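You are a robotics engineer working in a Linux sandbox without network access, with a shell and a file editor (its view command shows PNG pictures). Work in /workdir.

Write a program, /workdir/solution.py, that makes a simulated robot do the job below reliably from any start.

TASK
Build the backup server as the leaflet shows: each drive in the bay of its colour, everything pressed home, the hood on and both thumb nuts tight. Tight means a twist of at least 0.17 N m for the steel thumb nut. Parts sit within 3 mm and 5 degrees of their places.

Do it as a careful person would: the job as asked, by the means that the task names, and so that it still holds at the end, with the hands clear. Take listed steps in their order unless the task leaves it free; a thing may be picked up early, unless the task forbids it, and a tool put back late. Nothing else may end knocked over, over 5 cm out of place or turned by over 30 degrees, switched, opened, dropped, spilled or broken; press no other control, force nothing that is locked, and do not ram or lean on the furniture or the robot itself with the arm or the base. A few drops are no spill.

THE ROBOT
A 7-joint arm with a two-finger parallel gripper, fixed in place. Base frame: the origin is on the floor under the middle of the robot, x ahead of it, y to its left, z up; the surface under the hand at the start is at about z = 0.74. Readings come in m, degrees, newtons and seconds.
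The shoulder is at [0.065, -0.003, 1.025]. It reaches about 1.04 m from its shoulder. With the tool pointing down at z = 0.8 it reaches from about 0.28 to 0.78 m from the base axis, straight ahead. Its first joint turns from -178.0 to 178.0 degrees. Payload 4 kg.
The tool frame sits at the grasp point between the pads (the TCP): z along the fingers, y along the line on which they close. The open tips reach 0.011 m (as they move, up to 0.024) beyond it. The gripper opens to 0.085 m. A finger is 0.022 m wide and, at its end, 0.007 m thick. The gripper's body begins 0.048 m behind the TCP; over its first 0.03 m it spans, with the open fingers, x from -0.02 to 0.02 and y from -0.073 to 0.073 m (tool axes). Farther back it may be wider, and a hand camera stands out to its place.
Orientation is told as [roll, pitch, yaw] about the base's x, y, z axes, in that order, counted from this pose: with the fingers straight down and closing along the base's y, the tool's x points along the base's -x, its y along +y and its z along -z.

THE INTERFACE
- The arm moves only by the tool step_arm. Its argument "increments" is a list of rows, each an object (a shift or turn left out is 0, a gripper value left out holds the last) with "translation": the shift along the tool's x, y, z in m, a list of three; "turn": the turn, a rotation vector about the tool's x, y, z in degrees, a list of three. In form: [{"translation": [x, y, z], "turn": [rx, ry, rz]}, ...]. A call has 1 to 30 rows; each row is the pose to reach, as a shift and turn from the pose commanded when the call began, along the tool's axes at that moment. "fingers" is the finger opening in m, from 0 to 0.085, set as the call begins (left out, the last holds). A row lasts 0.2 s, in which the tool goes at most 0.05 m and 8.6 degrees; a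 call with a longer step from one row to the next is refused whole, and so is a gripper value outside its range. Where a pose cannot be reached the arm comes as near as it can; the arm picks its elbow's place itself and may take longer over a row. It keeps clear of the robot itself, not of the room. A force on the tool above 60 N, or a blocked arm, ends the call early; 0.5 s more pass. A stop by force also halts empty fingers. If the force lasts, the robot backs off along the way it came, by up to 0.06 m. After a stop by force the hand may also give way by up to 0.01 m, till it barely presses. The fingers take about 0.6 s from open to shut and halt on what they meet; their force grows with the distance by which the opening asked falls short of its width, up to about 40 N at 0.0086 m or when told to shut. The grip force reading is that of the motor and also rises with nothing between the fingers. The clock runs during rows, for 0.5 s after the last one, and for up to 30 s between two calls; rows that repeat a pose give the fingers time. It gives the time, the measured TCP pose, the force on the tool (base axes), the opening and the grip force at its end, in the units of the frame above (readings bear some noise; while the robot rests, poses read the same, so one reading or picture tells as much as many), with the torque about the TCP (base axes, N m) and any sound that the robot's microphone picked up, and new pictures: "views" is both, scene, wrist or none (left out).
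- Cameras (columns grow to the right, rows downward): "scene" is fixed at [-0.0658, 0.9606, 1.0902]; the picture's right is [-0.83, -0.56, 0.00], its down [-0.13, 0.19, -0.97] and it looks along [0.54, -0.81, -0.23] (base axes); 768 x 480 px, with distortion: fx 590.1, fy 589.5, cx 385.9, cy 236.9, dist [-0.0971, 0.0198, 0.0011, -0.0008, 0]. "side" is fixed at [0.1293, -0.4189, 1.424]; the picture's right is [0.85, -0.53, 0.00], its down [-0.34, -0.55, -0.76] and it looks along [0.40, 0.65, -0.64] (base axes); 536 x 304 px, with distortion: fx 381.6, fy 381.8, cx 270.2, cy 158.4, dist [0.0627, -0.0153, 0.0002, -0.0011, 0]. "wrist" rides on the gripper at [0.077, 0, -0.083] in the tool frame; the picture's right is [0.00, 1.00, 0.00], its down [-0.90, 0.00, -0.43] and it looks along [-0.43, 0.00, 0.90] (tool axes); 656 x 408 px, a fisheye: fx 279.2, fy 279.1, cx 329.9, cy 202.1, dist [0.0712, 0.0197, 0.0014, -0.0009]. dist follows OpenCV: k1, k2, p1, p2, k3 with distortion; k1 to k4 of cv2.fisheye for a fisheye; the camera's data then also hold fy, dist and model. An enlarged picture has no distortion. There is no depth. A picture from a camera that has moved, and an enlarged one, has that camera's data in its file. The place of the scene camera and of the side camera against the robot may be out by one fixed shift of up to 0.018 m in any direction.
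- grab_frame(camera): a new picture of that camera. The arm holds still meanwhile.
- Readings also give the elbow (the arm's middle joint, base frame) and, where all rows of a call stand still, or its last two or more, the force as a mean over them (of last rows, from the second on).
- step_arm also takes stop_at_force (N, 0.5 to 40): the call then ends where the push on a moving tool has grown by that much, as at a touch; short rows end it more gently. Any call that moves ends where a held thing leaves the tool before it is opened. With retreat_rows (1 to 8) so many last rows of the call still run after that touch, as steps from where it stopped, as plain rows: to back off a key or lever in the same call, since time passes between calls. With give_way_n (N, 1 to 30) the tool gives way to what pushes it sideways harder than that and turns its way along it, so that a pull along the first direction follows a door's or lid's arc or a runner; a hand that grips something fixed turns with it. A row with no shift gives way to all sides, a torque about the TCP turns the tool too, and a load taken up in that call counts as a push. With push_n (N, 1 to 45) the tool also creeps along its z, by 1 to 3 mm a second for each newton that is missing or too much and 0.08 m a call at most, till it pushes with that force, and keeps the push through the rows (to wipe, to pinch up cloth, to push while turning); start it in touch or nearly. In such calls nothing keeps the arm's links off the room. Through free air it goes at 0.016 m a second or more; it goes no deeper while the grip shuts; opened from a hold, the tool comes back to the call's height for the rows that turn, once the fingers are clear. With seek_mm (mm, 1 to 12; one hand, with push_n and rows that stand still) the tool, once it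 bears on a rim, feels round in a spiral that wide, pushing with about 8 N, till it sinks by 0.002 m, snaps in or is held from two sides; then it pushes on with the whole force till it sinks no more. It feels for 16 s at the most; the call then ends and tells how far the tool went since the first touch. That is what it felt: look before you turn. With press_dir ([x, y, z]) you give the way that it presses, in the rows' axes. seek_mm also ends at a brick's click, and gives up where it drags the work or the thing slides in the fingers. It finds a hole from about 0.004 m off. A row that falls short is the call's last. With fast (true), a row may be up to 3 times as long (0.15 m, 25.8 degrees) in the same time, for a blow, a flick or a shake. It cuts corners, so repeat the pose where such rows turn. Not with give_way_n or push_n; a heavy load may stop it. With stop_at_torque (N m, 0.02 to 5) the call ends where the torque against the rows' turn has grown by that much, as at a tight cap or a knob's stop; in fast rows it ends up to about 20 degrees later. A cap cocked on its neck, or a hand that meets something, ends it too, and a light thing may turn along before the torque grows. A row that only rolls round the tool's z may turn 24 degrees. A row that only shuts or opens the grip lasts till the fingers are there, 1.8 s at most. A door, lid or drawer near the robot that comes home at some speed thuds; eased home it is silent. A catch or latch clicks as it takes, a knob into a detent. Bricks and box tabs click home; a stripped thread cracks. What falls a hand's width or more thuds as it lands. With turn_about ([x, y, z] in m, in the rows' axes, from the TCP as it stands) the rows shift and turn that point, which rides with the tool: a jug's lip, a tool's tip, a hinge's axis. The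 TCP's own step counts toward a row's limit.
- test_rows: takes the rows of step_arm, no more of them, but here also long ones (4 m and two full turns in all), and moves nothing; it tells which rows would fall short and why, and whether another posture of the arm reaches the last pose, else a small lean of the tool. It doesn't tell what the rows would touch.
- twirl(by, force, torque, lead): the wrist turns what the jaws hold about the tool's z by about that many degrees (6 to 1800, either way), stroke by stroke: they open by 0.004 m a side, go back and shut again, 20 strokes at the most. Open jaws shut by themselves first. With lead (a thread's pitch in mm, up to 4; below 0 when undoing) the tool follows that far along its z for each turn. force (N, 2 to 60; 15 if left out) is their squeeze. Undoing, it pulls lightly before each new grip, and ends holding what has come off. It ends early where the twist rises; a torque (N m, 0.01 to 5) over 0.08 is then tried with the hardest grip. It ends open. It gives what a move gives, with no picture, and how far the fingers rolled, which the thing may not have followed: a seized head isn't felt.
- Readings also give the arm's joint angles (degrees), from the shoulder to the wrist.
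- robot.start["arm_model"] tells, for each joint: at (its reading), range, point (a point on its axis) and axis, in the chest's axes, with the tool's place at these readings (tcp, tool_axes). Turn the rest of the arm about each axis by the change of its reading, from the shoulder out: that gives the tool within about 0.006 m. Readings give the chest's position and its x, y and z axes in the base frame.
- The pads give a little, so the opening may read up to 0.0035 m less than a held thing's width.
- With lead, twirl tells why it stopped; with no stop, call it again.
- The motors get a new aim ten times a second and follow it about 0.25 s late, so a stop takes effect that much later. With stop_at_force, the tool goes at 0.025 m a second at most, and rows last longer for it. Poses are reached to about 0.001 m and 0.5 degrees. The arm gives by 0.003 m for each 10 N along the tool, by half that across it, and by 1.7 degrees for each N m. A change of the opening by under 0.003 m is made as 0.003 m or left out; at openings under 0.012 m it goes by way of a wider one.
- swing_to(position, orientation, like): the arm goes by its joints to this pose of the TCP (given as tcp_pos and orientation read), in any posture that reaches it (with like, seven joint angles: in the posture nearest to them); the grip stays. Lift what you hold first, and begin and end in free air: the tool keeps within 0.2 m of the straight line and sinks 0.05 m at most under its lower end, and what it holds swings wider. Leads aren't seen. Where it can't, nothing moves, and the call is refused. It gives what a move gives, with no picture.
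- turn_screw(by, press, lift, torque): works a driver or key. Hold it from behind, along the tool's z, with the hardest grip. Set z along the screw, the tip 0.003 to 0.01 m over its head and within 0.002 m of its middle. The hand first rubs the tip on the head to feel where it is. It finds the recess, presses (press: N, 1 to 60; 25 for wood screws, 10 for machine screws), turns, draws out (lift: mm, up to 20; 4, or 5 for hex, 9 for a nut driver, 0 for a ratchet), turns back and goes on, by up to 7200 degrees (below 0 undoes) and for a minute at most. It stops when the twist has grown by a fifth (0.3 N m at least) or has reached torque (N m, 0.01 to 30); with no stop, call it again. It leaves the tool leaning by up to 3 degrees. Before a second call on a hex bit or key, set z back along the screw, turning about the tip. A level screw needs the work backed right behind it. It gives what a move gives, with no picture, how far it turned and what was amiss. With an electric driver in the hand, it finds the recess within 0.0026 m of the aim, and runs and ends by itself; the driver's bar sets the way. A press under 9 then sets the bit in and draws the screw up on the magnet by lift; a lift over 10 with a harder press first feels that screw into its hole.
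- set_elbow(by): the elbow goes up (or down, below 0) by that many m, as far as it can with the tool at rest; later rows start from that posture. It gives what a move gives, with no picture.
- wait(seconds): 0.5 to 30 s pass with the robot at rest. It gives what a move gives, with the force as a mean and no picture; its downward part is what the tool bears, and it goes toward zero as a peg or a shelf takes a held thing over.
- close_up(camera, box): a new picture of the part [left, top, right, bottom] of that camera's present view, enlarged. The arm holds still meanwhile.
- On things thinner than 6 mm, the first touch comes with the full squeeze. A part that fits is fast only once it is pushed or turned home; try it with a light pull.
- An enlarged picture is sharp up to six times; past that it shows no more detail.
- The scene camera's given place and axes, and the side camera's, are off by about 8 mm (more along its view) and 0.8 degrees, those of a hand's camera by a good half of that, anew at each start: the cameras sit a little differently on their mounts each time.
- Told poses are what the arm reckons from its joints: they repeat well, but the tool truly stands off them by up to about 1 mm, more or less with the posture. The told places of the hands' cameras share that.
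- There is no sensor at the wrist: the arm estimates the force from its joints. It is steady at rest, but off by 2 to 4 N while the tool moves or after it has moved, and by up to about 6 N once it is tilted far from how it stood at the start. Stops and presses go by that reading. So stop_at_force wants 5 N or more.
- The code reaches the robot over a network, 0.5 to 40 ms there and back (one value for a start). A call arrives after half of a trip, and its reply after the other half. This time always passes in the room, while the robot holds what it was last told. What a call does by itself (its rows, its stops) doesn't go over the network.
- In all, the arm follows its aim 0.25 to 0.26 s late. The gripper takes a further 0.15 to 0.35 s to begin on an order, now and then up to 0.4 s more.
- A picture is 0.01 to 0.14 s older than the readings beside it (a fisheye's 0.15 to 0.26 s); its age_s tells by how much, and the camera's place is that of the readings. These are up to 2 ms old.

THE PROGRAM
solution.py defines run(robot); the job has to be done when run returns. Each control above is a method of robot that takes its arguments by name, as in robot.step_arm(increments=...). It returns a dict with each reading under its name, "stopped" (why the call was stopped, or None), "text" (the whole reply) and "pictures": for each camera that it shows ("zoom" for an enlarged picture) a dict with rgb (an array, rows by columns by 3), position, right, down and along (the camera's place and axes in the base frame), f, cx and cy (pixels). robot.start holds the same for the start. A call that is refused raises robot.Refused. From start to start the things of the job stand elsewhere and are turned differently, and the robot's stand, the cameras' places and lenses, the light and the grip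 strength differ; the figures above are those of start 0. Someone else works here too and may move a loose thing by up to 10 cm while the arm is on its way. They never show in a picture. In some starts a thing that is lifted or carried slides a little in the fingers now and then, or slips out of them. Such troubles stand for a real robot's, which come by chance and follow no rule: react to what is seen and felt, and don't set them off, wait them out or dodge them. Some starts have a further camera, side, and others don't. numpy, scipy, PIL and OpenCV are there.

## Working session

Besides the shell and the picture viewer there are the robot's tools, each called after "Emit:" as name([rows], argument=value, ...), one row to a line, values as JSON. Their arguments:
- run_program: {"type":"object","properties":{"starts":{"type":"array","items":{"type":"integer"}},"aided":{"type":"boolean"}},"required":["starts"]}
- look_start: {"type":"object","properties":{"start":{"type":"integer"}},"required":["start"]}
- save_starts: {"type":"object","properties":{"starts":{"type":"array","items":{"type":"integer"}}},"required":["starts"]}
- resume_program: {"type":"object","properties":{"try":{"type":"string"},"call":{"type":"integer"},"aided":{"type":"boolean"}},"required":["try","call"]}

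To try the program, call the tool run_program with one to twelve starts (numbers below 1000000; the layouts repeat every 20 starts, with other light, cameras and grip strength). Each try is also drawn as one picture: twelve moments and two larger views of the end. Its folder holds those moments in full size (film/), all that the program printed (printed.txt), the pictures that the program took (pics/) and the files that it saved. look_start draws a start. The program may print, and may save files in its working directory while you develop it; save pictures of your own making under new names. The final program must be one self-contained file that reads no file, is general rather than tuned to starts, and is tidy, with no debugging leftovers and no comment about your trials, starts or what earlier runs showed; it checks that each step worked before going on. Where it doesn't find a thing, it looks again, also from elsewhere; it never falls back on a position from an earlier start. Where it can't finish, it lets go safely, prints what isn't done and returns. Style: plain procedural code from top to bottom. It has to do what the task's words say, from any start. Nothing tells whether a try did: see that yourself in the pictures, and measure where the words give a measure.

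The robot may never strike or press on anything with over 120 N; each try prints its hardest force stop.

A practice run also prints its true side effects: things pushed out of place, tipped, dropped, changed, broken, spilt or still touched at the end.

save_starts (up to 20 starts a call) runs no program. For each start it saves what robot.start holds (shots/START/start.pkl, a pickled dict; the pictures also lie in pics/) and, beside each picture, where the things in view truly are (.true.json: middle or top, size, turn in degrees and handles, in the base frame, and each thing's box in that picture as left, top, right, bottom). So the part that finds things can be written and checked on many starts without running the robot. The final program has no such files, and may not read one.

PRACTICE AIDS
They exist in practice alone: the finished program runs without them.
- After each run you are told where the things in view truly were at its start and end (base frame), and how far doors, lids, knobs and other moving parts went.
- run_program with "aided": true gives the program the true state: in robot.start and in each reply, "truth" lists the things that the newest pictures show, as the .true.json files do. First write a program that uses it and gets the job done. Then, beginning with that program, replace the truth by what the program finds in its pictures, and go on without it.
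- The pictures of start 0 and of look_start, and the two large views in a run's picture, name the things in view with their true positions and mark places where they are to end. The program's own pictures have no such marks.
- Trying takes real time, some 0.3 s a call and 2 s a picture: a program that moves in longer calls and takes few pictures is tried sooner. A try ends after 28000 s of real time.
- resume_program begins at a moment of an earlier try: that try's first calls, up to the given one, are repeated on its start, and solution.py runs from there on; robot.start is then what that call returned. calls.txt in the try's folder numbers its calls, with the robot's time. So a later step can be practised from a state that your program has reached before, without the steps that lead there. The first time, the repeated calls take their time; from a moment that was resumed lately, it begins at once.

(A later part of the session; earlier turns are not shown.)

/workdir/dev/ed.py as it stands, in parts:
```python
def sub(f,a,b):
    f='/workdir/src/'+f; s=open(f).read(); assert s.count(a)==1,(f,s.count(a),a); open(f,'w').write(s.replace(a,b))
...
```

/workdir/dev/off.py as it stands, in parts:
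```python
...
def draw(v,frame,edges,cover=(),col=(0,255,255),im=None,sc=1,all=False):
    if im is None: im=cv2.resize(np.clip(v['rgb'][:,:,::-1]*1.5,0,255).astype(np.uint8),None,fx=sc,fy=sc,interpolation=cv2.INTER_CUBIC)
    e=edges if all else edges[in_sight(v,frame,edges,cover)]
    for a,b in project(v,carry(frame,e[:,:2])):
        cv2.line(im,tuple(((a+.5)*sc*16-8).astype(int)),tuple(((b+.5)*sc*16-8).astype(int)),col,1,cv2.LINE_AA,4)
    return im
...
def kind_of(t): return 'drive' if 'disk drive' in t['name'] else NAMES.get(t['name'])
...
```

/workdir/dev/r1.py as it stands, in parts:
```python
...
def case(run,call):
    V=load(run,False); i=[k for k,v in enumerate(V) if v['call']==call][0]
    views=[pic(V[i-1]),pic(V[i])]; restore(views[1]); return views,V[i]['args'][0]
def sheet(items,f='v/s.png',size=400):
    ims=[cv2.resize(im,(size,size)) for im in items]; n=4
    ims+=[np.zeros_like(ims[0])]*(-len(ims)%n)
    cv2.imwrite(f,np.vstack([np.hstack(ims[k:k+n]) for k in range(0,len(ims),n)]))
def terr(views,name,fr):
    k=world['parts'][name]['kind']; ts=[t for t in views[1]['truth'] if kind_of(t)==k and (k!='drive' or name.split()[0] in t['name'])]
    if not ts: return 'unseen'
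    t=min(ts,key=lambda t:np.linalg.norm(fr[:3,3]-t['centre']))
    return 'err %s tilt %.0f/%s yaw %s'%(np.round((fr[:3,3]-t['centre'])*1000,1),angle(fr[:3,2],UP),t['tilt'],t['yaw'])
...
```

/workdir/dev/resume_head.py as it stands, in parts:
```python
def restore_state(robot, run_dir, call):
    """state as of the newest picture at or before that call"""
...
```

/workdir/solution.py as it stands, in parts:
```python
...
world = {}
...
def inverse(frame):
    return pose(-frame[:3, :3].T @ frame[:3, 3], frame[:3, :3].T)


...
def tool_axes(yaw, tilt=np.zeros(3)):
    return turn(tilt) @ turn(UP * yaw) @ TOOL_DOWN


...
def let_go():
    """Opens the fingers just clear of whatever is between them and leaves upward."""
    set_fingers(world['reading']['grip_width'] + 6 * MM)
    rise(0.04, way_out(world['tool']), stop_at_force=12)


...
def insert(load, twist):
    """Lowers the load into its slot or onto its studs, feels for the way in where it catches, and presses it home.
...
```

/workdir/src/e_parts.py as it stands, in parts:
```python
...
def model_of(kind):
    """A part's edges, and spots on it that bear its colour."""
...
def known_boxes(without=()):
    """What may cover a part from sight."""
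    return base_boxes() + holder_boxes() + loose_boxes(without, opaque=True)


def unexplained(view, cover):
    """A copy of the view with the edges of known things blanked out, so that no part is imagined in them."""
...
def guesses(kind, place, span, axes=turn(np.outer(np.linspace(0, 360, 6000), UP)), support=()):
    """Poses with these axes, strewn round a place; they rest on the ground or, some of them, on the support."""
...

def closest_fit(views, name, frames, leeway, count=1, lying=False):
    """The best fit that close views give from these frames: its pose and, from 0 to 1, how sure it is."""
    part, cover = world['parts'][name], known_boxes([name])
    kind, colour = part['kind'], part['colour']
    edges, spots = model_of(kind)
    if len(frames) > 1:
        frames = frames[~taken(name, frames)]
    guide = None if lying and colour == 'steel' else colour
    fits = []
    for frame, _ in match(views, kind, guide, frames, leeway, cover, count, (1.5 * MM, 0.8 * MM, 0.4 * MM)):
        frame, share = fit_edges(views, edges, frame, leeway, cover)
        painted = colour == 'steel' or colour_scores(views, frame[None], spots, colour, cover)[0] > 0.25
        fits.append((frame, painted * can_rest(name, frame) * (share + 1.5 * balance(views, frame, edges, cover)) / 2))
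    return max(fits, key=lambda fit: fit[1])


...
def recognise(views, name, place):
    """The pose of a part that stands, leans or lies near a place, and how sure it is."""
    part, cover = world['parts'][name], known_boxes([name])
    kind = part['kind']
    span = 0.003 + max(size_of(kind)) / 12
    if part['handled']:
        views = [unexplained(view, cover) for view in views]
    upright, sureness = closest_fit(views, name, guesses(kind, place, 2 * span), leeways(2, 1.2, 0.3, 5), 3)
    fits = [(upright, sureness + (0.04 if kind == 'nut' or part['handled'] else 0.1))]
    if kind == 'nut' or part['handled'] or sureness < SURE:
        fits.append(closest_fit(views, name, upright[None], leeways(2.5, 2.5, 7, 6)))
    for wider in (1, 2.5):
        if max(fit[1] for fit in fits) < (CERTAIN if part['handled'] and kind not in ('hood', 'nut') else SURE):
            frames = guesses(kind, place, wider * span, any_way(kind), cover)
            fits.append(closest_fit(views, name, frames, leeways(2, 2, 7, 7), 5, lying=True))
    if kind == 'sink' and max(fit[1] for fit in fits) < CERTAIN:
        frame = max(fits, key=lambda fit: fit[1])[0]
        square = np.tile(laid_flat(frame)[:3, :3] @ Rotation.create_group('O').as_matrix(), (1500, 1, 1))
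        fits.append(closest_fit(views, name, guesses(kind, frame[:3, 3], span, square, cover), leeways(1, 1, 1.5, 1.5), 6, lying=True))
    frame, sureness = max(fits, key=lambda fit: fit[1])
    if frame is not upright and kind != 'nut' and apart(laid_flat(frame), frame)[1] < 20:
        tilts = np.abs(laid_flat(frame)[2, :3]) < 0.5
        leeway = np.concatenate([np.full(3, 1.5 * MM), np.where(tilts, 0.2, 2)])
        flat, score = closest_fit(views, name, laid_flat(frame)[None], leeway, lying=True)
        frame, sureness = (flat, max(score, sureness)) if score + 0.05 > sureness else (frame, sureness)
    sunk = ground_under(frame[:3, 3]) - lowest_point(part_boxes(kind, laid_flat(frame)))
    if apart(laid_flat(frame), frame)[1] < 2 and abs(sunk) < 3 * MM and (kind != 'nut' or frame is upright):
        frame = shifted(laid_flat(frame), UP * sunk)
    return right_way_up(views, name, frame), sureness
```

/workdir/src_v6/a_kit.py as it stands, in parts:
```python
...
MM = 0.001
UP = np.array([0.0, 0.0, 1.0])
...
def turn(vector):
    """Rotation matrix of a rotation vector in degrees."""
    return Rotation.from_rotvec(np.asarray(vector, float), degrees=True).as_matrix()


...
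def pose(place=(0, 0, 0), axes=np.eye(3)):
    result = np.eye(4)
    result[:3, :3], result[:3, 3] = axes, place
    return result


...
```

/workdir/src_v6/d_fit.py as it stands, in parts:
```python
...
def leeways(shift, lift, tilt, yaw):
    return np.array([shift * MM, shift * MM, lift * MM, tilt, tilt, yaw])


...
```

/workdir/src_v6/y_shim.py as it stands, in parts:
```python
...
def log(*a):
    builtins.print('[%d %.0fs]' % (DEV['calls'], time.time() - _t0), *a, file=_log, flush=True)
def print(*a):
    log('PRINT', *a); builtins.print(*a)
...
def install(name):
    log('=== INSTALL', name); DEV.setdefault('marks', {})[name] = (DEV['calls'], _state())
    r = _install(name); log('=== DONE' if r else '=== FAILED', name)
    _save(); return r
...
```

View /workdir/v/s.png

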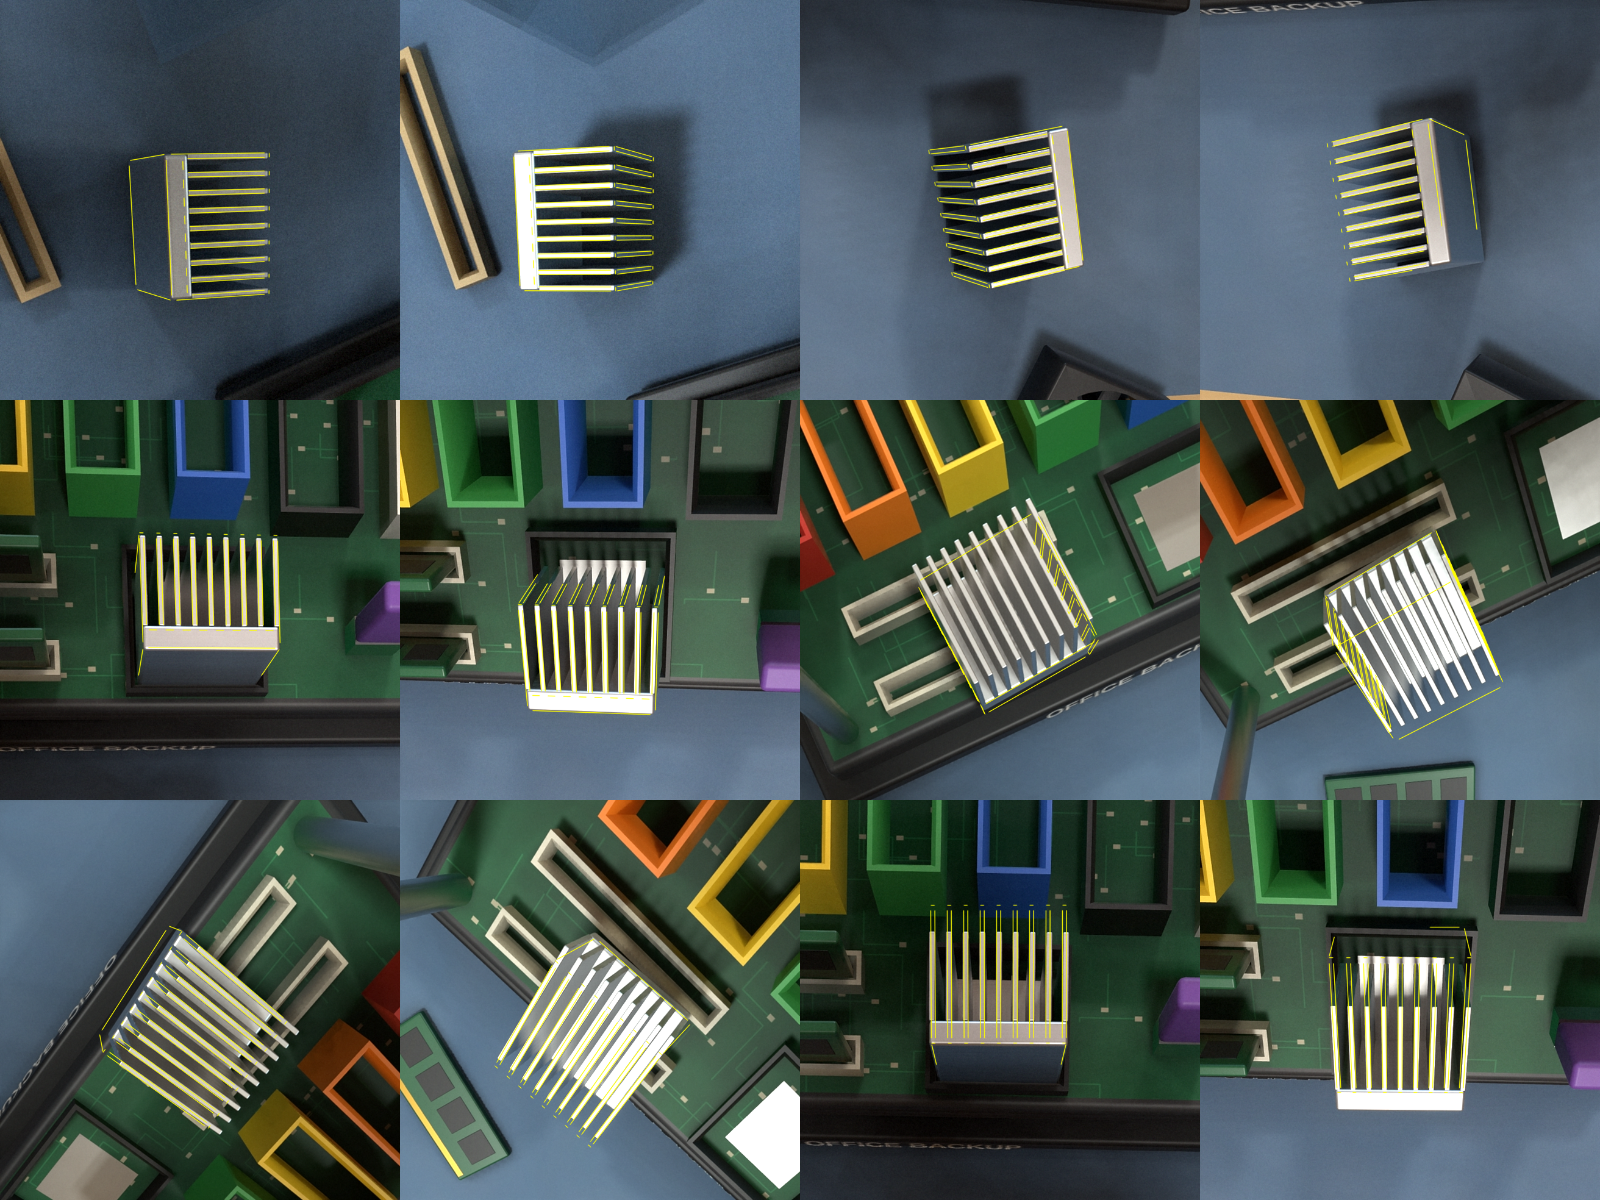

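```bash
cd /workdir; cat > dev/s1.py <<'EOF'
exec(open('/workdir/dev/r1.py').read().split("if __name__")[0])
ims=[]
for run,call in (('032_start21',503),('032_start21',555),('032_start21',559),('032_start21',611)):
    views,place=case('runs/'+run,call); name='heat sink'; cover=known_boxes([name])
    t=[t for t in views[1]['truth'] if kind_of(t)=='sink'][0]
    vs=[unexplained(v,cover) for v in views]
    for dy in (90,0):
        fr=pose(t['centre'],turn(UP*(t['yaw']+dy)))
        f,s=closest_fit(vs,name,fr[None],leeways(1,1,1,1),lying=True); f2,s2=closest_fit(views,name,fr[None],leeways(1,1,1,1),lying=True)
        print(run,call,dy,'%.2f %.2f'%(s,s2),terr(views,name,f))
        if dy==90: ims+=[draw(v,f,model_of('sink')[0],cover) for v in views]
sheet(ims)
EOF
python dev/s1.py
```

```text
032_start21 503 90 0.73 0.73 err [ 0.4 -0.4  1.4] tilt 2/0 yaw -86.0
032_start21 503 0 0.33 0.43 err [ 0.5 -0.3  1.6] tilt 2/0 yaw -86.0
032_start21 555 90 0.89 0.89 err [-0.3  0.2 -0.3] tilt 0/0 yaw -86.0
032_start21 555 0 0.31 0.47 err [ 1.8  0.4 -1.5] tilt 1/0 yaw -86.0
032_start21 559 90 0.90 0.91 err [-0.1 -0.1 -0.6] tilt 0/0 yaw -86.0
032_start21 559 0 0.37 0.46 err [ 0.2 -0.1 -0.6] tilt 2/0 yaw -86.0
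032_start21 611 90 0.89 0.89 err [-1.1 -0.1 -0.7] tilt 1/0 yaw -86.0
032_start21 611 0 0.42 0.42 err [-0.3  0.3  0.2] tilt 2/0 yaw -86.0
```

View /workdir/v/s.png

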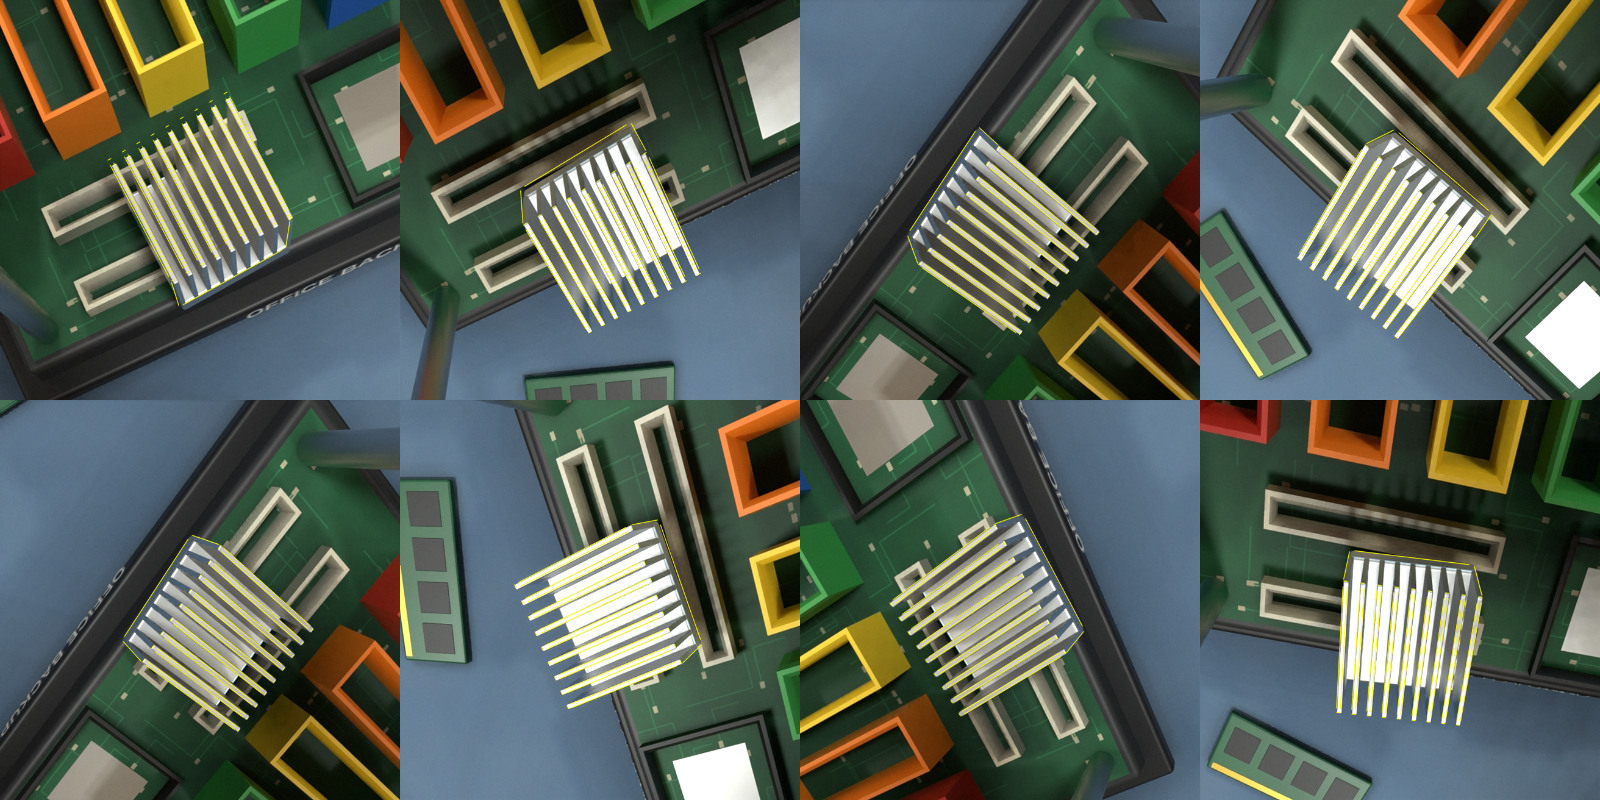

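```bash
cd /workdir; cat > /tmp/e3.py <<'EOF'
exec(open('/workdir/dev/ed.py').read())
sub('e_parts.py', "def closest_fit(views, name, frames, leeway, count=1, lying=False):", "def closest_fit(views, name, frames, leeway, count=1, lying=False, blur=1.5 * MM):")
sub('e_parts.py', "cover, count, (1.5 * MM, 0.8 * MM, 0.4 * MM)):", "cover, count, (blur, min(blur, 0.8 * MM), 0.4 * MM)):")
sub('e_parts.py', """        fits.append(closest_fit(views, name, guesses(kind, frame[:3, 3], span, square, cover), leeways(1, 1, 1.5, 1.5), 6, lying=True))
""", """        frames = guesses(kind, frame[:3, 3], span, square, cover)
        fits.append(closest_fit(views, name, frames, leeways(1, 1, 1, 2), 8, lying=True, blur=0.5 * MM))
""")
s=open('/workdir/src/e_parts.py').read().replace(', -11)', ', -10)'); open('/workdir/src/e_parts.py','w').write(s)
EOF
python /tmp/e3.py; grep -n "\-10)" src/e_parts.py; cp v/q_a.pkl v/q_b.pkl; time python dev/q1.py b src sink odd; python dev/q2.py a b -v sink | grep -i sink
```

```text
44:                edges += edge_pieces((x, y + 0.9 * side, -10), (x, y + 3.9 * side, -10), end, end)
46:                edges += edge_pieces((x, flank, -10), (x, flank, 16), end, end, 28) * (abs(flank) < 19.9).item()
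47
sink     a         4.6s    69     4     0     2     1     6    12     2
sink     b         7.2s    87     0     1     0     0     5     3     0
022_start52:365:heat sink d2 z55 t90 GOOD 0.81 e2 t1 | NEAR 0.80 e3 t2
032_start21:507:heat sink d29 z54 t0 wrong 0.62 e37 t100 | wrong 0.65 e42 t90
032_start4:194:heat sink d114 z20 t90 wrong 0.67 e131 t17 | wrong 0.67 e131 t17
032_start4:198:heat sink d93 z20 t90 wrong 0.55 e88 t6 | wrong 0.55 e88 t6
real	5m8.587s
user	9m44.745s
sys	0m11.612s
```

```bash
cd /workdir; cat dev/resume_head.py dev/t23.py; cat dev/L.sh; . dev/L.sh; L 032_start3 205 232 170 | tail -32; L 033_start128 190 215 200 | tail -40
```

```text
def restore_state(robot, run_dir, call):
    """state as of the newest picture at or before that call"""
    d = pickle.load(open('/workdir/' + run_dir + '/views.pkl', 'rb'))
    cands = [(v['call'], v['state']) for v in d['views'] if v['call'] <= call] + [m for m in d['marks'].values() if m[0] <= call]
    st = sorted(cands, key=lambda c: c[0])[-1][1]
    world.update(st); world['robot'] = robot
    DEV['calls'] = call
    reply = robot.grab_frame(camera='wrist'); world['lens'] = reply['pictures']['wrist']
    take_reading(robot.wait(seconds=0.5))
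    for p in world['parts'].values():
        for k, v in dict(refused=[], misses=0).items(): p.setdefault(k, v)
def _run(robot):
    restore_state(robot,'runs/032_start21',88)
    name='far memory'; part=world['parts'][name]
    def truth_pose():
        snapshot(part['pose'][:3,3],0.15)
        ts=[t for t in DEV['last'] if t['name']=='memory module']
        t=min(ts,key=lambda t:np.linalg.norm(part['pose'][:3,3]-t['centre'])); return t
    for width,lean,mode in ((68,45,'touch'),(68,30,'touch'),(68,0,'touch'),(30,0,'touch'),(68,45,'plain'),(68,45,'touch'),(68,52,'touch'),(68,38,'touch')):
        fr=inspect(name,part['pose'])
        if fr is None: log('LOST'); return
        face=np.abs(fr[2,:2]).argmax(); upper=fr[:3,face]*np.copysign(1,fr[2,face])
        fr=pose(fr[:3,3],turn(unit(np.cross(upper,UP))*angle(upper,UP))@fr[:3,:3]); fr[2,3]=world['board'][2,3]+0.002
        part['pose']=fr
        opts=[o for o in takeable(name,fr,0.0005) if abs(o[1][2]*1e3-width)<1 and abs(angle((fr@o[1][1])[:3,2],-UP)-lean)<2]
        if not opts: log('NOOPT',width,lean); continue
        _,grip,opening=opts[0]; tool=fr@grip[1]
        log('TRY',width,lean,mode,'cost',grip[0],'low',lowest_point(hand_boxes(tool,grip[2])[:4])*1e3,'area',pad_area('memory',grip[1],grip[2]))
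        set_fingers(opening); travel(shifted(tool,UP*0.03)); slide(tool,stop_at_force=9)
        if mode=='touch':
            set_fingers(grip[2]+0.005)
            press(4,rows=8)
        set_fingers(0); t0=world['tool']
        ok=holding(grip[2])
        rise(0.03,stop_at_force=20); ok=ok and holding(grip[2]); follow([world['tool']],hold=4)
        t=truth_pose(); log('RESULT',width,lean,mode,ok,t['centre'],t['tilt'])
        if ok: slide(shifted(t0,UP*0.001),stop_at_force=7)
        let_go()
L () 
{ 
    awk -F'[][ ]' -v a=$2 -v b=$3 '$2>=a && $2<=b' runs/$1/log.txt | grep -v "PIC \|CLOSEST" | sed 's/step_ increme=//; s/ [0-9]*s\]/]/; s/stopped in row/row/; s/the force on the tool changed by as much as was.*/touch/' | cut -c1-${4:-210}
}
[205]    8 fingers=0.085 t483 [ 380.   425.4 1057.4] [-4.2, 29.4, 178.1] F [-0.1, -0.5, 0.1] w85.1 J [85, 20, 24, 89, 19, 57, -72]  
[207]    8 fingers=0.085 t485 [ 483.   327.1 1058.6] [-1.8, 10.1, 179.5] F [-0.3, 0.1, 0.5] w85.1 J [53, 25, 20, 74, -4, 73, -35]  
[209]    8 fingers=0.085 t487 [ 378.8  229.9 1056.8] [-0.2, 29.7, -179.9] F [0.7, 0.6, 0.2] w85.1 J [73, -2, 18, 114, 31, 53, -70]  
[211]    8 fingers=0.085 t490 [ 482.9  132.5 1058.7] [1.9, 10.5, -179.6] F [-0.4, 0.5, -0.5] w85.1 J [44, 12, 29, 92, -1, 67, -16]  
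[213]    8 fingers=0.085 t492 [ 379.    34.3 1056.9] [4.3, 29.3, -178.0] F [-0.1, -0.5, -0.1] w85.1 J [45, -19, 19, 126, 29, 49, -40]  
[215]    8 fingers=0.085 t494 [ 482.4  -63.6 1058.1] [5.4, 10.2, -178.1] F [0.4, -0.7, 0.5] w85.1 J [38, 11, 54, 97, -7, 65, 18]  
[217]    10 t497 [ 449.8  150.7 1149.7] [0.2, 0.3, -170.2] F [-0.9, -0.6, 0.6] w85.1 J [53, 16, 46, 72, -12, 96, 0]  
[218]    swing  t500 [ 450.3  150.1 1149.8] [0.1, -0.2, -170.1] F [1.4, -0.9, 0.0] w85.1 J [21, 15, 1, 70, 0, 95, -11]  
[219]    13 fingers=0.085 t503 [ 379.2 -161.1 1053.8] [8.4, 29.4, -176.2] F [-0.6, -0.9, 1.3] w85.1 J [4, -15, 32, 124, 0, 39, 30]  
[220] TAKE_STOCK heat s:[490 412] fan:[401 122] filter:[448 -33] blue d:[594 -42] green :[593  50] yellow:[594 -90] orange:[ 594 -137] red dr:[593   3] hood:[613 545] nea
[221]    21 fingers=0.085 t534 [414.5 477.6 974.1] [-19.9, 1.7, 90.6] F [-0.5, -0.9, -0.6] w85.1 J [50, 38, -24, 72, 36, 70, -170]  
[223]    24 fingers=0.085 t539 [505.  382.9 991.9] [-8.7, -14.4, -148.1] F [0.9, -0.8, -1.0] w85.1 J [25, 61, -53, 30, 32, 110, -22]  
[224] RECOGNISE heat sink 0.54 [498.  409.8 771.6] y-20.2 t[ -5.9 -18.2] ERR [10.  -3.2  3.6] dyaw -2.2 tilt 19/90 (5s)
[225]    12 t548 [ 450.6  151.1 1150.8] [0.3, 0.1, -169.9] F [0.4, -0.7, -0.9] w85.1 J [-16, 24, -63, 69, 22, 99, -31]  
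[226]    swing  t551 [ 449.4  149.9 1150. ] [0.0, -0.3, -170.1] F [0.5, -0.4, -0.5] w85.1 J [20, 15, -2, 70, 0, 95, -11]  
[227]    15 fingers=0.085 t554 [403.2 373.9 964.9] [19.9, 2.7, -108.9] F [-0.5, -1.8, 0.9] w85.1 J [48, 27, -15, 92, 30, 60, -6]  
[229]    10 fingers=0.085 t557 [535.8 318.8 964.1] [-19.4, 4.3, -110.6] F [1.5, -0.2, -0.9] w85.1 J [15, 50, -26, 51, 1, 90, 36]  
[230] RECOGNISE heat sink 0.73 [493.9 410.9 764.8] y-18.5 t[0. 0.] ERR [ 5.9 -2.1 -3.2] dyaw -0.5 tilt 0/90 
[230] PLAN heat sink ('cost 1.4', '[493.3 409.2 791.9] y-108.5 t[ 6.6 -2.2]', 'w 40 open 54', 'twist 0', '[424.3 344.9 764.8] y0.0 t[0. 0.]') 1s
[231]    2 fingers=0.054 t561 [535.8 318.7 964.1] [-19.9, 4.3, -110.7] F [1.8, 0.0, -1.0] w54.4 J [15, 51, -26, 50, 1, 90, 36]  
[232]    5 t562 [493.8 409.5 954.7] [0.3, 6.9, -108.6] F [0.8, -1.3, -0.6] w54.4 J [31, 40, -21, 68, 12, 68, 21]  awk: fatal: cannot open file `runs/033_start128/log.txt' for reading: No such file or directory
```

```bash
cd /workdir; cat > dev/mk.sh <<'EOF'
#!/bin/sh
# mk.sh RUN CALL "name1,name2"
cd /workdir; (cat src/[a-m]_*.py src/y_shim.py dev/resume_head.py; cat <<EOT
def _run(robot):
    restore_state(robot,'runs/$1',$2)
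    for name in "$3".split(','):
        if not install(name): break
EOT
) > solution.py
EOF
chmod +x dev/mk.sh; dev/mk.sh 032_start3 230 "heat sink"; ls dev; cat dev/t_drop2.py; ls runs/03[4-7]*; . dev/L.sh; L 037_start128 0 999 200 | head -50
```

```text
L.sh
e1.py
ed.py
h0.py
h1.py
h2.py
ins.py
lib.py
lift.py
m1.py
m2.py
m3.py
m4.py
m5.py
mk.sh
mont.py
mounts.pkl
n1.py
n2.py
off.py
p1.py
p2.py
p3.py
pics.py
post.py
q0.py
q1.py
q2.py
q3.py
r1.py
raw.py
resume_head.py
s1.py
sum.py
t1.py
t10.py
t11.py
t12.py
t13.py
t14.py
t15.py
t16.py
t17.py
t18.py
t19.py
t2.py
t20.py
t21.py
t22.py
t23.py
t3.py
t4.py
t5.py
t6.py
t7.py
t8.py
t9.py
t_block.py
t_drop.py
t_drop2.py
v1.py
v2.py
v3.py
v4.py
v5.py
v6.py
vis.py

# ---- drop test: each part is let fall once, somewhere on its real route
_bring = bring_over_seat
DEV['dropped'] = set()
DROP = set(DROP_KINDS)
def bring_over_seat(load, twist):
    name, held, width = load
    chance = np.random.default_rng(int(world['tool'][0, 3] * 1e6) % 100000)
    if name in DEV['dropped'] or chance.random() > DROP_KINDS.get(world['parts'][name]['kind'], 0):
        DEV['dropped'].add(name)
        return _bring(load, twist)
    DEV['dropped'].add(name)
    legs = route(world['tool'], hover_over(name, seat_of(name) @ pose(axes=twist), held, True), load)
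    path = legs[0] + legs[1]
    count = 1 + int(chance.random() ** 1.3 * (len(path) - 1))
    follow(path[:count], hold=0)
    set_fingers(width + 0.012); set_fingers(0)
    log('=== DROPPED', name, 'source' if count <= 4 else 'seat', _f(world['tool'] @ held))
    return False
_install2 = install
def install(name):
    start = DEV['calls']
    class Enough(Exception): pass
    global inspect
    keep = inspect
    def limited(n, f):
        if DEV['calls'] - start > 190: raise Enough()
        return keep(n, f)
    inspect = limited
    try:
        _install2(name)
    except Enough:
        log('=== FAILED (gave up)', name); _save()
    inspect = keep
    return name != 'red drive' or all(p['home'] for n, p in world['parts'].items() if p['kind'] not in ('hood', 'nut'))
runs/034_start128:
calls.txt
film
film.png
pics
printed.txt
solution.py

runs/035_start128:
calls.txt
film
film.png
pics
printed.txt
solution.py

runs/036_start128:
calls.txt
film
film.png
pics
printed.txt
solution.py

runs/037_start128:
calls.txt
film
film.png
pics
printed.txt
solution.pyawk: fatal: cannot open file `runs/037_start128/log.txt' for reading: No such file or directory
```

Emit:
resume_program(try="032_start3", call=230, aided=true)

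```text
start 3: the program ran to its end; ended at 697 s after 43 calls; force stops 0; side effects: none; picture: runs/039_start3/film.png
truly, at the start (base frame, m): cooling fan middle [0.402, 0.122, 0.778], turned 36.0 degrees; dust filter middle [0.45, -0.035, 0.785], turned -90.0 degrees; clear server hood middle [0.615, 0.546, 0.825], turned -175.0 degrees; memory module middle [0.435, 0.45, 0.763], turned -90.0 degrees; memory module middle [0.385, 0.45, 0.763], turned -90.0 degrees; heat sink middle [0.427, 0.524, 0.764], turned -101.0 degrees; boot stick middle [0.45, -0.105, 0.77], turned -90.0 degrees; red disk drive middle [0.595, 0.003, 0.798], turned -90.0 degrees; orange disk drive middle [0.595, -0.138, 0.798], turned -90.0 degrees; yellow disk drive middle [0.595, -0.091, 0.798], turned -90.0 degrees; green disk drive middle [0.595, 0.05, 0.798], turned -90.0 degrees; blue disk drive middle [0.595, -0.044, 0.798], turned -90.0 degrees; steel thumb nut middle [0.33, 0.365, 0.747], turned -170.0 degrees; steel thumb nut middle [0.446, 0.201, 0.755], turned -43.0 degrees; blue work board middle [0.51, 0.23, 0.753], turned -90.0 degrees; server base middle [0.56, 0.23, 0.823], turned -90.0 degrees
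truly, at the end (base frame, m): cooling fan middle [0.402, 0.122, 0.778], turned 36.0 degrees; dust filter middle [0.45, -0.035, 0.785], turned -90.0 degrees; clear server hood middle [0.615, 0.546, 0.825], turned -175.0 degrees; memory module middle [0.502, 0.282, 0.793], turned -90.0 degrees; memory module middle [0.529, 0.282, 0.793], turned -89.0 degrees; heat sink middle [0.515, 0.2, 0.794], turned 90.0 degrees; boot stick middle [0.51, 0.14, 0.8], turned -90.0 degrees; red disk drive middle [0.595, 0.003, 0.798], turned -90.0 degrees; orange disk drive middle [0.595, -0.138, 0.798], turned -90.0 degrees; yellow disk drive middle [0.595, -0.091, 0.798], turned -90.0 degrees; green disk drive middle [0.595, 0.05, 0.798], turned -90.0 degrees; blue disk drive middle [0.595, -0.044, 0.798], turned -90.0 degrees; steel thumb nut middle [0.33, 0.365, 0.747], turned -170.0 degrees; steel thumb nut middle [0.446, 0.201, 0.755], turned -43.0 degrees; server base middle [0.56, 0.23, 0.823], turned -90.0 degrees; blue work board middle [0.51, 0.23, 0.753], turned -90.0 degrees
```

```bash
cd /workdir; . dev/L.sh; L 039_start3 0 999 190 | grep -v "^\[[0-9]*\]    [0-9]" | head -30; echo; L 032_start15 284 312 230
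```

```text
[232]    wait seconds=0.5 t558 [535.5 318.6 964.3] [-19.4, 4.3, -110.6] F [1.5, -0.2, -0.9] w85.1 J [15, 50, -26, 51, 1, 90, 36]  
[232] === INSTALL heat sink
[232] CHECK_SEAT heat sink False  
[236] RECOGNISE heat sink 0.82 [487.9 412.7 768.8] y-17.5 t[27.1 85.8] ERR [-0.1 -0.3  0.8] dyaw 0.5 tilt 90/90 (14s)
[236] PLAN heat sink ('cost 0.5', '[487.  409.8 793.3] y72.5 t[ 6.7 -2.1]', 'w 32 open 46', 'twist 0', '[424.3 344.9 768.8] y162.5 t[-27.1 -85.8]') 8s
[240] STILL_THERE heat sink True ERR [-0.1 -0.3  0.8] dyaw 0.5 tilt 90/90 
[243] PICK_UP heat sink ok 
[246] SET_DOWN heat sink True 
[248] CHECK_SEAT heat sink False  
[252] RECOGNISE heat sink 0.77 [424.1 344.4 768.8] y163.1 t[-26.1 -86.1] ERR [-0.9 -0.6  0.8] dyaw 0.1 tilt 90/90 (12s)
[252] PLAN heat sink ('cost 1.6', '[407.2 349.5 776.3] y163.1 t[-17.4 -57.4]', 'w 40 open 54', 'twist 180', 'None') 5s
[256] STILL_THERE heat sink True ERR [-0.9 -0.6  0.8] dyaw 0.1 tilt 90/90 
[259] PICK_UP heat sink ok 
[262] FOLLOW_BASE [560.7 229.6 748.6] y0.1 t[-0. -0.] ERR [ 0.7 -0.4  0.6] dyaw 0.1 tilt 0/0 
[262] BRING_OVER_SEAT heat sink True ERR [-0.5 -0.1  1.9] dyaw -0.2 tilt 0/0 
[267] INSERT heat sink True fast True [-1.5  0.5 -2.6] 
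[273] FOLLOW_BASE [559.2 229.5 748.5] y-0.1 t[ 0. -0.] ERR [-0.8 -0.5  0.5] dyaw -0.1 tilt 0/0 
[273] CHECK_SEAT heat sink True h 0.1 ERR [-0.7 -0.5  0.9] dyaw 0.1 tilt 0/0 
[273] === DONE heat sink
[273] END

[284]    11 fingers=0.085 t685 [ 659.1   72.8 1000.5] [2.4, 5.8, -169.4] F [-0.8, -0.2, 1.0] w84.7 J [10, 38, 3, 60, 0, 76, 3]  
[285] FOLLOW_BASE [610.8 129.3 748.4] y-0.1 t[-0. -0.] ERR [ 0.7 -0.6  0.4] dyaw -0.1 tilt 0/0 
[285] CHECK_SEAT fan False  
[286]    13 fingers=0.085 t689 [363.2 -70.6 956.4] [7.8, 21.9, -167.7] F [-0.8, -0.1, 0.8] w85.3 J [-4, -7, 11, 137, -4, 27, 29]  
[288]    13 fingers=0.085 t692 [491.1 -59.  955.7] [3.1, -16.3, 160.5] F [-0.3, -1.7, 2.5] w84.7 J [-1, 34, 12, 80, -6, 84, -6]  
[289] RECOGNISE fan 1.00 [499.3 -70.5 778.1] y-0.7 t[0. 0.] ERR [ 0.3 -0.5  0.1] dyaw -0.7 tilt 0/0 
[289] PLAN fan ('cost 0.1', '[499.3 -70.5 808.5] y179.3 t[0. 0.]', 'w 20 open 34', 'twist 0', 'None') 0s
[290]    2 fingers=0.034 t695 [491.1 -59.  955.8] [3.1, -16.2, 160.5] F [-0.4, -1.7, 2.5] w34.3 J [-1, 34, 12, 80, -6, 84, -6]  
[291]    7 t697 [499.1 -71.  952.2] [-0.3, 0.3, 179.0] F [0.8, 2.0, 0.6] w34.3 J [-4, 23, 8, 95, -4, 62, 12]  
[292]    4 stop_at=12.0 t702 [498.8 -70.9 853.7] [0.2, 0.0, 179.5] F [0.3, 0.1, 3.2] w34.3 J [-4, 32, 7, 103, -5, 46, 13]  
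[293] STILL_THERE fan True ERR [ 0.3 -0.5  0.1] dyaw -0.7 tilt 0/0 
[294]    4 stop_at=9.0 t705 [499.8 -69.9 808.4] [0.2, 0.0, 179.5] F [0.1, -0.9, 5.1] w34.3 J [-5, 36, 6, 105, -6, 39, 14]  
[295]    2 fingers=0.0 t706 [499.8 -69.9 808.5] [0.2, 0.0, 179.5] F [0.3, -0.9, 5.4] w20.1 J [-5, 36, 6, 105, -6, 39, 14]  
[296]    4 stop_at=20.0 t708 [500.1 -70.5 838.4] [0.2, 0.0, 179.5] F [-0.4, -0.8, -1.3] w20.1 J [-4, 33, 7, 104, -5, 43, 13]  
[296] PICK_UP fan ok 
[297]    10 t711 [629.7  58.6 971.1] [0.0, -0.1, 179.5] F [-1.0, -1.6, 1.1] w20.1 J [9, 39, 6, 64, -4, 77, -4]  
[298]    4 stop_at=12.0 t715 [628.9  59.2 869.8] [-0.3, -0.2, 179.9] F [-0.1, -0.2, 2.0] w20.1 J [8, 44, 5, 74, -4, 62, -3]  
[299] FOLLOW_BASE [610.8 129.1 747.9] y-0.2 t[-0. -0.] ERR [ 0.8 -0.9 -0.1] dyaw -0.2 tilt 0/0 
[299] BRING_OVER_SEAT fan True ERR [ 0.3 -0.6 16.4] dyaw -0.1 tilt 0/1 
[300]    2 stop_at=12.0 t717 [629.1  59.6 868.3] [-0.1, 0.3, 179.9] F [-3.0, -1.2, 11.9] w20.1 J [8, 44, 5, 74, -4, 62, -3]  
[301]    9 stop_at=7.0 t718 [629.2  59.5 863.9] [-0.1, 0.2, -180.0] F [0.3, -0.8, 0.1] w20.1 J [8, 45, 5, 74, -4, 61, -3] row 4: touch
[302]    10 push_n=8.0 seek_mm=4.0 t735 [628.3  58.9 858.7] [-0.3, 0.7, -178.9] F [0.6, -0.6, 11.5] w20.1 J [8, 44, 4, 76, -4, 60, -2]  ['the tool went since the first touch: [-0.0009, -0.0005, -0.0052]']
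[303]    10 push_n=18.0 give_wa=2.0 t738 [628.5  58.7 858.5] [-0.6, 0.6, -178.9] F [-1.2, -1.8, 16.5] w20.1 J [8, 45, 4, 75, -4, 60, -2]  
[304]    6 push_n=2.0 give_wa=2.0 t739 [628.3  59.  858.5] [-0.3, 0.8, -178.9] F [2.8, -0.8, 2.2] w20.1 J [8, 44, 4, 76, -4, 59, -2]  
[305]    2 stop_at=15.0 t740 [626.2  59.4 863.7] [-0.2, 0.8, -179.4] F [2.5, -0.2, -10.8] w20.1 J [8, 44, 5, 76, -4, 60, -2]  
[306]    2 stop_at=12.0 t742 [629.   59.3 863.7] [-0.3, -0.4, -179.1] F [-1.0, 2.0, -8.8] w20.1 J [8, 45, 4, 74, -4, 62, -2]  
[307]    8 stop_at=7.0 t743 [629.7  58.2 859.1] [-0.2, -0.5, -179.2] F [-1.5, -0.4, 1.1] w20.1 J [8, 45, 4, 74, -4, 62, -2] row 5: touch
[308]    10 push_n=8.0 seek_mm=9.0 t760 [626.9  57.6 854.9] [-0.5, 2.0, -179.6] F [-0.8, -0.8, 11.3] w20.1 J [8, 44, 4, 78, -4, 56, -2]  ['the tool went since the first touch: [-0.0026, -0.0006, -0.0042]']
[309]    10 push_n=18.0 give_wa=2.0 t763 [628.   58.1 854.7] [-0.2, 1.4, -179.3] F [-3.1, -1.3, 17.1] w20.1 J [8, 44, 4, 77, -4, 58, -2]  
[310]    6 push_n=2.0 give_wa=2.0 t764 [627.9  57.9 854.8] [-0.3, 1.4, -179.2] F [0.9, -1.1, 3.4] w20.1 J [8, 44, 4, 77, -4, 58, -2]  
[311]    2 stop_at=15.0 t766 [625.3  58.5 860.3] [-0.2, 1.5, -180.0] F [1.2, 1.6, -10.8] w20.1 J [8, 43, 4, 77, -4, 58, -3]  
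[311] INSERT fan FAILED fast False [-3.  -0.5 21.8] 
[312]    9 t767 [619.9  51.7 976.4] [-0.1, 1.1, -179.2] F [0.7, -2.3, 1.9] w0.0 J [7, 37, 4, 67, -3, 75, -2] row 4: the held thing left the tool; the commanded pose is  
[312] SET_DOWN fan FAILED 
```

```bash
cd /workdir; cat > dev/t24.py <<'EOF'
def _run(robot):
    restore_state(robot,'runs/032_start15',299)
    name='fan'; part=world['parts'][name]
    held=inverse(pose((.4993,-.0705,.8085), tool_axes(179.3))) @ part['pose']
    load=(name,held,0.02)
    placed=insert(load,np.eye(3))
    log('placed',placed)
    part['pose']=world['tool']@held
    let_go()
    install(name)
EOF
cat src/[a-m]_*.py src/y_shim.py dev/resume_head.py dev/t24.py > solution.py
```

```text
(no output)
```

Emit:
resume_program(try="032_start15", call=299, aided=true)

```text
start 15: the program ran to its end; ended at 764 s after 26 calls; force stops 0; side effects: none; picture: runs/040_start15/film.png
truly, at the start (base frame, m): cooling fan middle [0.5, -0.07, 0.778], turned -90.0 degrees; dust filter middle [0.5, -0.135, 0.785], turned -90.0 degrees; clear server hood middle [0.63, 0.413, 0.825], turned -90.0 degrees; memory module middle [0.485, 0.35, 0.763], turned -90.0 degrees; memory module middle [0.435, 0.35, 0.763], turned -90.0 degrees; heat sink middle [0.511, 0.462, 0.764], turned 45.0 degrees; boot stick middle [0.5, -0.205, 0.77], turned -90.0 degrees; red disk drive middle [0.645, -0.097, 0.798], turned -90.0 degrees; orange disk drive middle [0.645, -0.238, 0.798], turned -90.0 degrees; yellow disk drive middle [0.645, -0.191, 0.798], turned -90.0 degrees; green disk drive middle [0.645, -0.05, 0.798], turned -90.0 degrees; blue disk drive middle [0.645, -0.144, 0.798], turned -90.0 degrees; steel thumb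 nut middle [0.402, 0.227, 0.755], turned 38.0 degrees; steel thumb nut middle [0.475, 0.007, 0.755], turned -31.0 degrees
truly, at the end (base frame, m): cooling fan middle [0.625, 0.058, 0.808], turned -91.0 degrees; dust filter middle [0.5, -0.135, 0.785], turned -90.0 degrees; clear server hood middle [0.63, 0.413, 0.825], turned -90.0 degrees; memory module middle [0.551, 0.181, 0.793], turned -91.0 degrees; memory module middle [0.578, 0.181, 0.793], turned -91.0 degrees; heat sink middle [0.563, 0.099, 0.794], turned 89.0 degrees; boot stick middle [0.557, 0.039, 0.8], turned -91.0 degrees; red disk drive middle [0.645, -0.097, 0.798], turned -90.0 degrees; orange disk drive middle [0.645, -0.238, 0.798], turned -90.0 degrees; yellow disk drive middle [0.645, -0.191, 0.798], turned -90.0 degrees; green disk drive middle [0.645, -0.05, 0.798], turned -90.0 degrees; blue disk drive middle [0.645, -0.144, 0.798], turned -90.0 degrees; steel thumb nut middle [0.402, 0.227, 0.755], turned 38.0 degrees; steel thumb nut middle [0.475, 0.007, 0.755], turned -31.0 degrees; server base middle [0.608, 0.128, 0.823], turned -91.0 degrees; blue work board middle [0.56, 0.13, 0.753], turned -90.0 degrees
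```

```bash
cd /workdir; . dev/L.sh; L 040_start15 0 999 230 | head -60
```

```text
[301]    wait seconds=0.5 t717 [628.8  59.2 869.6] [-0.3, -0.2, 179.9] F [-0.5, -0.2, 1.5] w20.1 J [8, 44, 5, 73, -4, 63, -3]  
[302]    2 stop_at=12.0 t718 [629.2  59.6 868.3] [-0.1, 0.2, 179.9] F [-3.5, -1.3, 11.5] w20.1 J [8, 44, 5, 74, -4, 62, -3]  
[303]    9 stop_at=7.0 t719 [629.3  59.4 865.1] [-0.1, 0.2, 180.0] F [-0.5, -1.8, 0.8] w20.1 J [8, 44, 5, 74, -4, 61, -3] row 3: touch
[304]    10 push_n=18.0 give_wa=2.0 t721 [629.1  59.5 864.7] [0.0, 0.3, 180.0] F [-2.1, -1.0, 18.2] w20.1 J [9, 44, 5, 74, -4, 61, -3]  
[305]    6 push_n=2.0 give_wa=2.0 t723 [628.8  59.7 864.6] [0.1, 0.5, 180.0] F [2.2, -0.3, 1.6] w20.1 J [9, 44, 5, 75, -4, 61, -3]  
[306]    2 stop_at=15.0 t724 [626.9  60.5 872.4] [0.0, 0.1, 179.9] F [-1.4, 1.9, -9.4] w20.1 J [9, 44, 5, 74, -4, 62, -3]  
[307]    2 stop_at=20.0 t725 [628.7  59.7 868.3] [0.1, 0.6, -179.8] F [-2.5, 1.0, -9.0] w20.1 J [9, 44, 5, 75, -4, 61, -3]  
[308]    10 push_n=18.0 give_wa=2.0 t728 [629.9  60.5 865.4] [1.2, 0.4, -179.8] F [-0.5, 0.0, 7.4] w20.1 J [10, 45, 6, 74, -3, 61, -4]  
[309]    10 push_n=40.0 give_wa=2.0 t730 [629.8  60.5 854.6] [1.4, 2.0, -179.5] F [-0.6, -1.2, 29.8] w20.1 J [10, 44, 6, 77, -3, 57, -4]  
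[310]    10 push_n=2.0 give_wa=2.0 t733 [624.6  59.9 855.2] [2.1, 2.2, 179.4] F [-0.4, -2.1, -5.9] w20.1 J [11, 44, 6, 78, -2, 56, -5]  
[310] INSERT fan True fast False [-2.9 -0.5 16.7] 
[310] placed True
[311]    2 fingers=0.0261 t734 [625.3  60.9 855.9] [1.7, 2.4, 179.4] F [-0.2, -1.3, 2.2] w25.5 J [11, 43, 6, 78, -3, 56, -5]  
[312]    4 stop_at=12.0 t737 [625.3  62.  896.2] [1.7, 2.4, 179.4] F [0.5, -1.1, 1.7] w25.5 J [11, 41, 6, 76, -2, 62, -6]  
[312] === INSTALL fan
[313]    14 fingers=0.0261 t740 [515.3  81.3 982.7] [-13.3, 29.1, 144.7] F [0.4, -0.1, 1.4] w25.5 J [48, 10, 32, 120, 21, 25, -66]  
[315]    10 fingers=0.085 t744 [635.1  93.5 965.7] [12.1, -2.4, 149.1] F [-2.0, -2.9, 1.4] w85.3 J [19, 50, 17, 45, -5, 95, -38]  
[316] FOLLOW_BASE [609.  127.8 747.9] y-1.1 t[-0. -0.] ERR [ 1.  -0.1 -0.1] dyaw -0.1 tilt 0/0 
[316] CHECK_SEAT fan True h -0.4 ERR [-0.1 -0.9 -0.3] dyaw -0.2 tilt 2/2 
[317]    2 fingers=0.0 t747 [635.1  93.5 965.7] [12.1, -2.3, 149.1] F [-2.0, -2.8, 1.3] w0.0 J [19, 50, 17, 46, -5, 95, -38]  
[318]    8 t749 [625.3  57.1 964.9] [-0.2, 0.0, 179.1] F [0.2, -0.5, 0.2] w0.0 J [9, 39, 7, 66, -5, 76, -3]  
[319]    4 stop_at=12.0 t753 [626.1  57.7 873.6] [0.1, -0.2, 178.7] F [-0.4, 0.1, 3.4] w0.0 J [9, 44, 7, 74, -5, 63, -3]  
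[320]    15 stop_at=40.0 t757 [626.2  56.6 861.5] [0.1, 0.3, 178.7] F [-6.9, -1.1, 28.2] w0.0 J [9, 44, 7, 75, -5, 60, -3]  
[321]    4 t758 [625.8  56.6 875.8] [0.1, 0.1, 178.7] F [-1.6, 0.3, 1.7] w0.0 J [9, 43, 7, 74, -5, 62, -3]  
[321] PRESS_ON_TOP fan True 
[322]    11 fingers=0.0 t761 [509.2  83.  981.1] [7.8, 31.7, -178.3] F [1.3, -1.0, 0.8] w0.0 J [46, 9, 27, 121, 30, 26, -45]  
[324]    10 fingers=0.085 t764 [621.3  37.9 969.1] [-7.0, -4.8, 179.3] F [0.9, -0.3, 0.8] w85.3 J [2, 41, 4, 61, -10, 83, 2]  
[325] FOLLOW_BASE [608.9 127.5 748. ] y-1.2 t[-0. -0.] ERR [ 0.9 -0.4 -0. ] dyaw -0.2 tilt 0/0 
[325] CHECK_SEAT fan True h -0.5 ERR [ 0.5 -0.7 -0.4] dyaw -0.4 tilt 1/1 
[325] === DONE fan
[325] END
```

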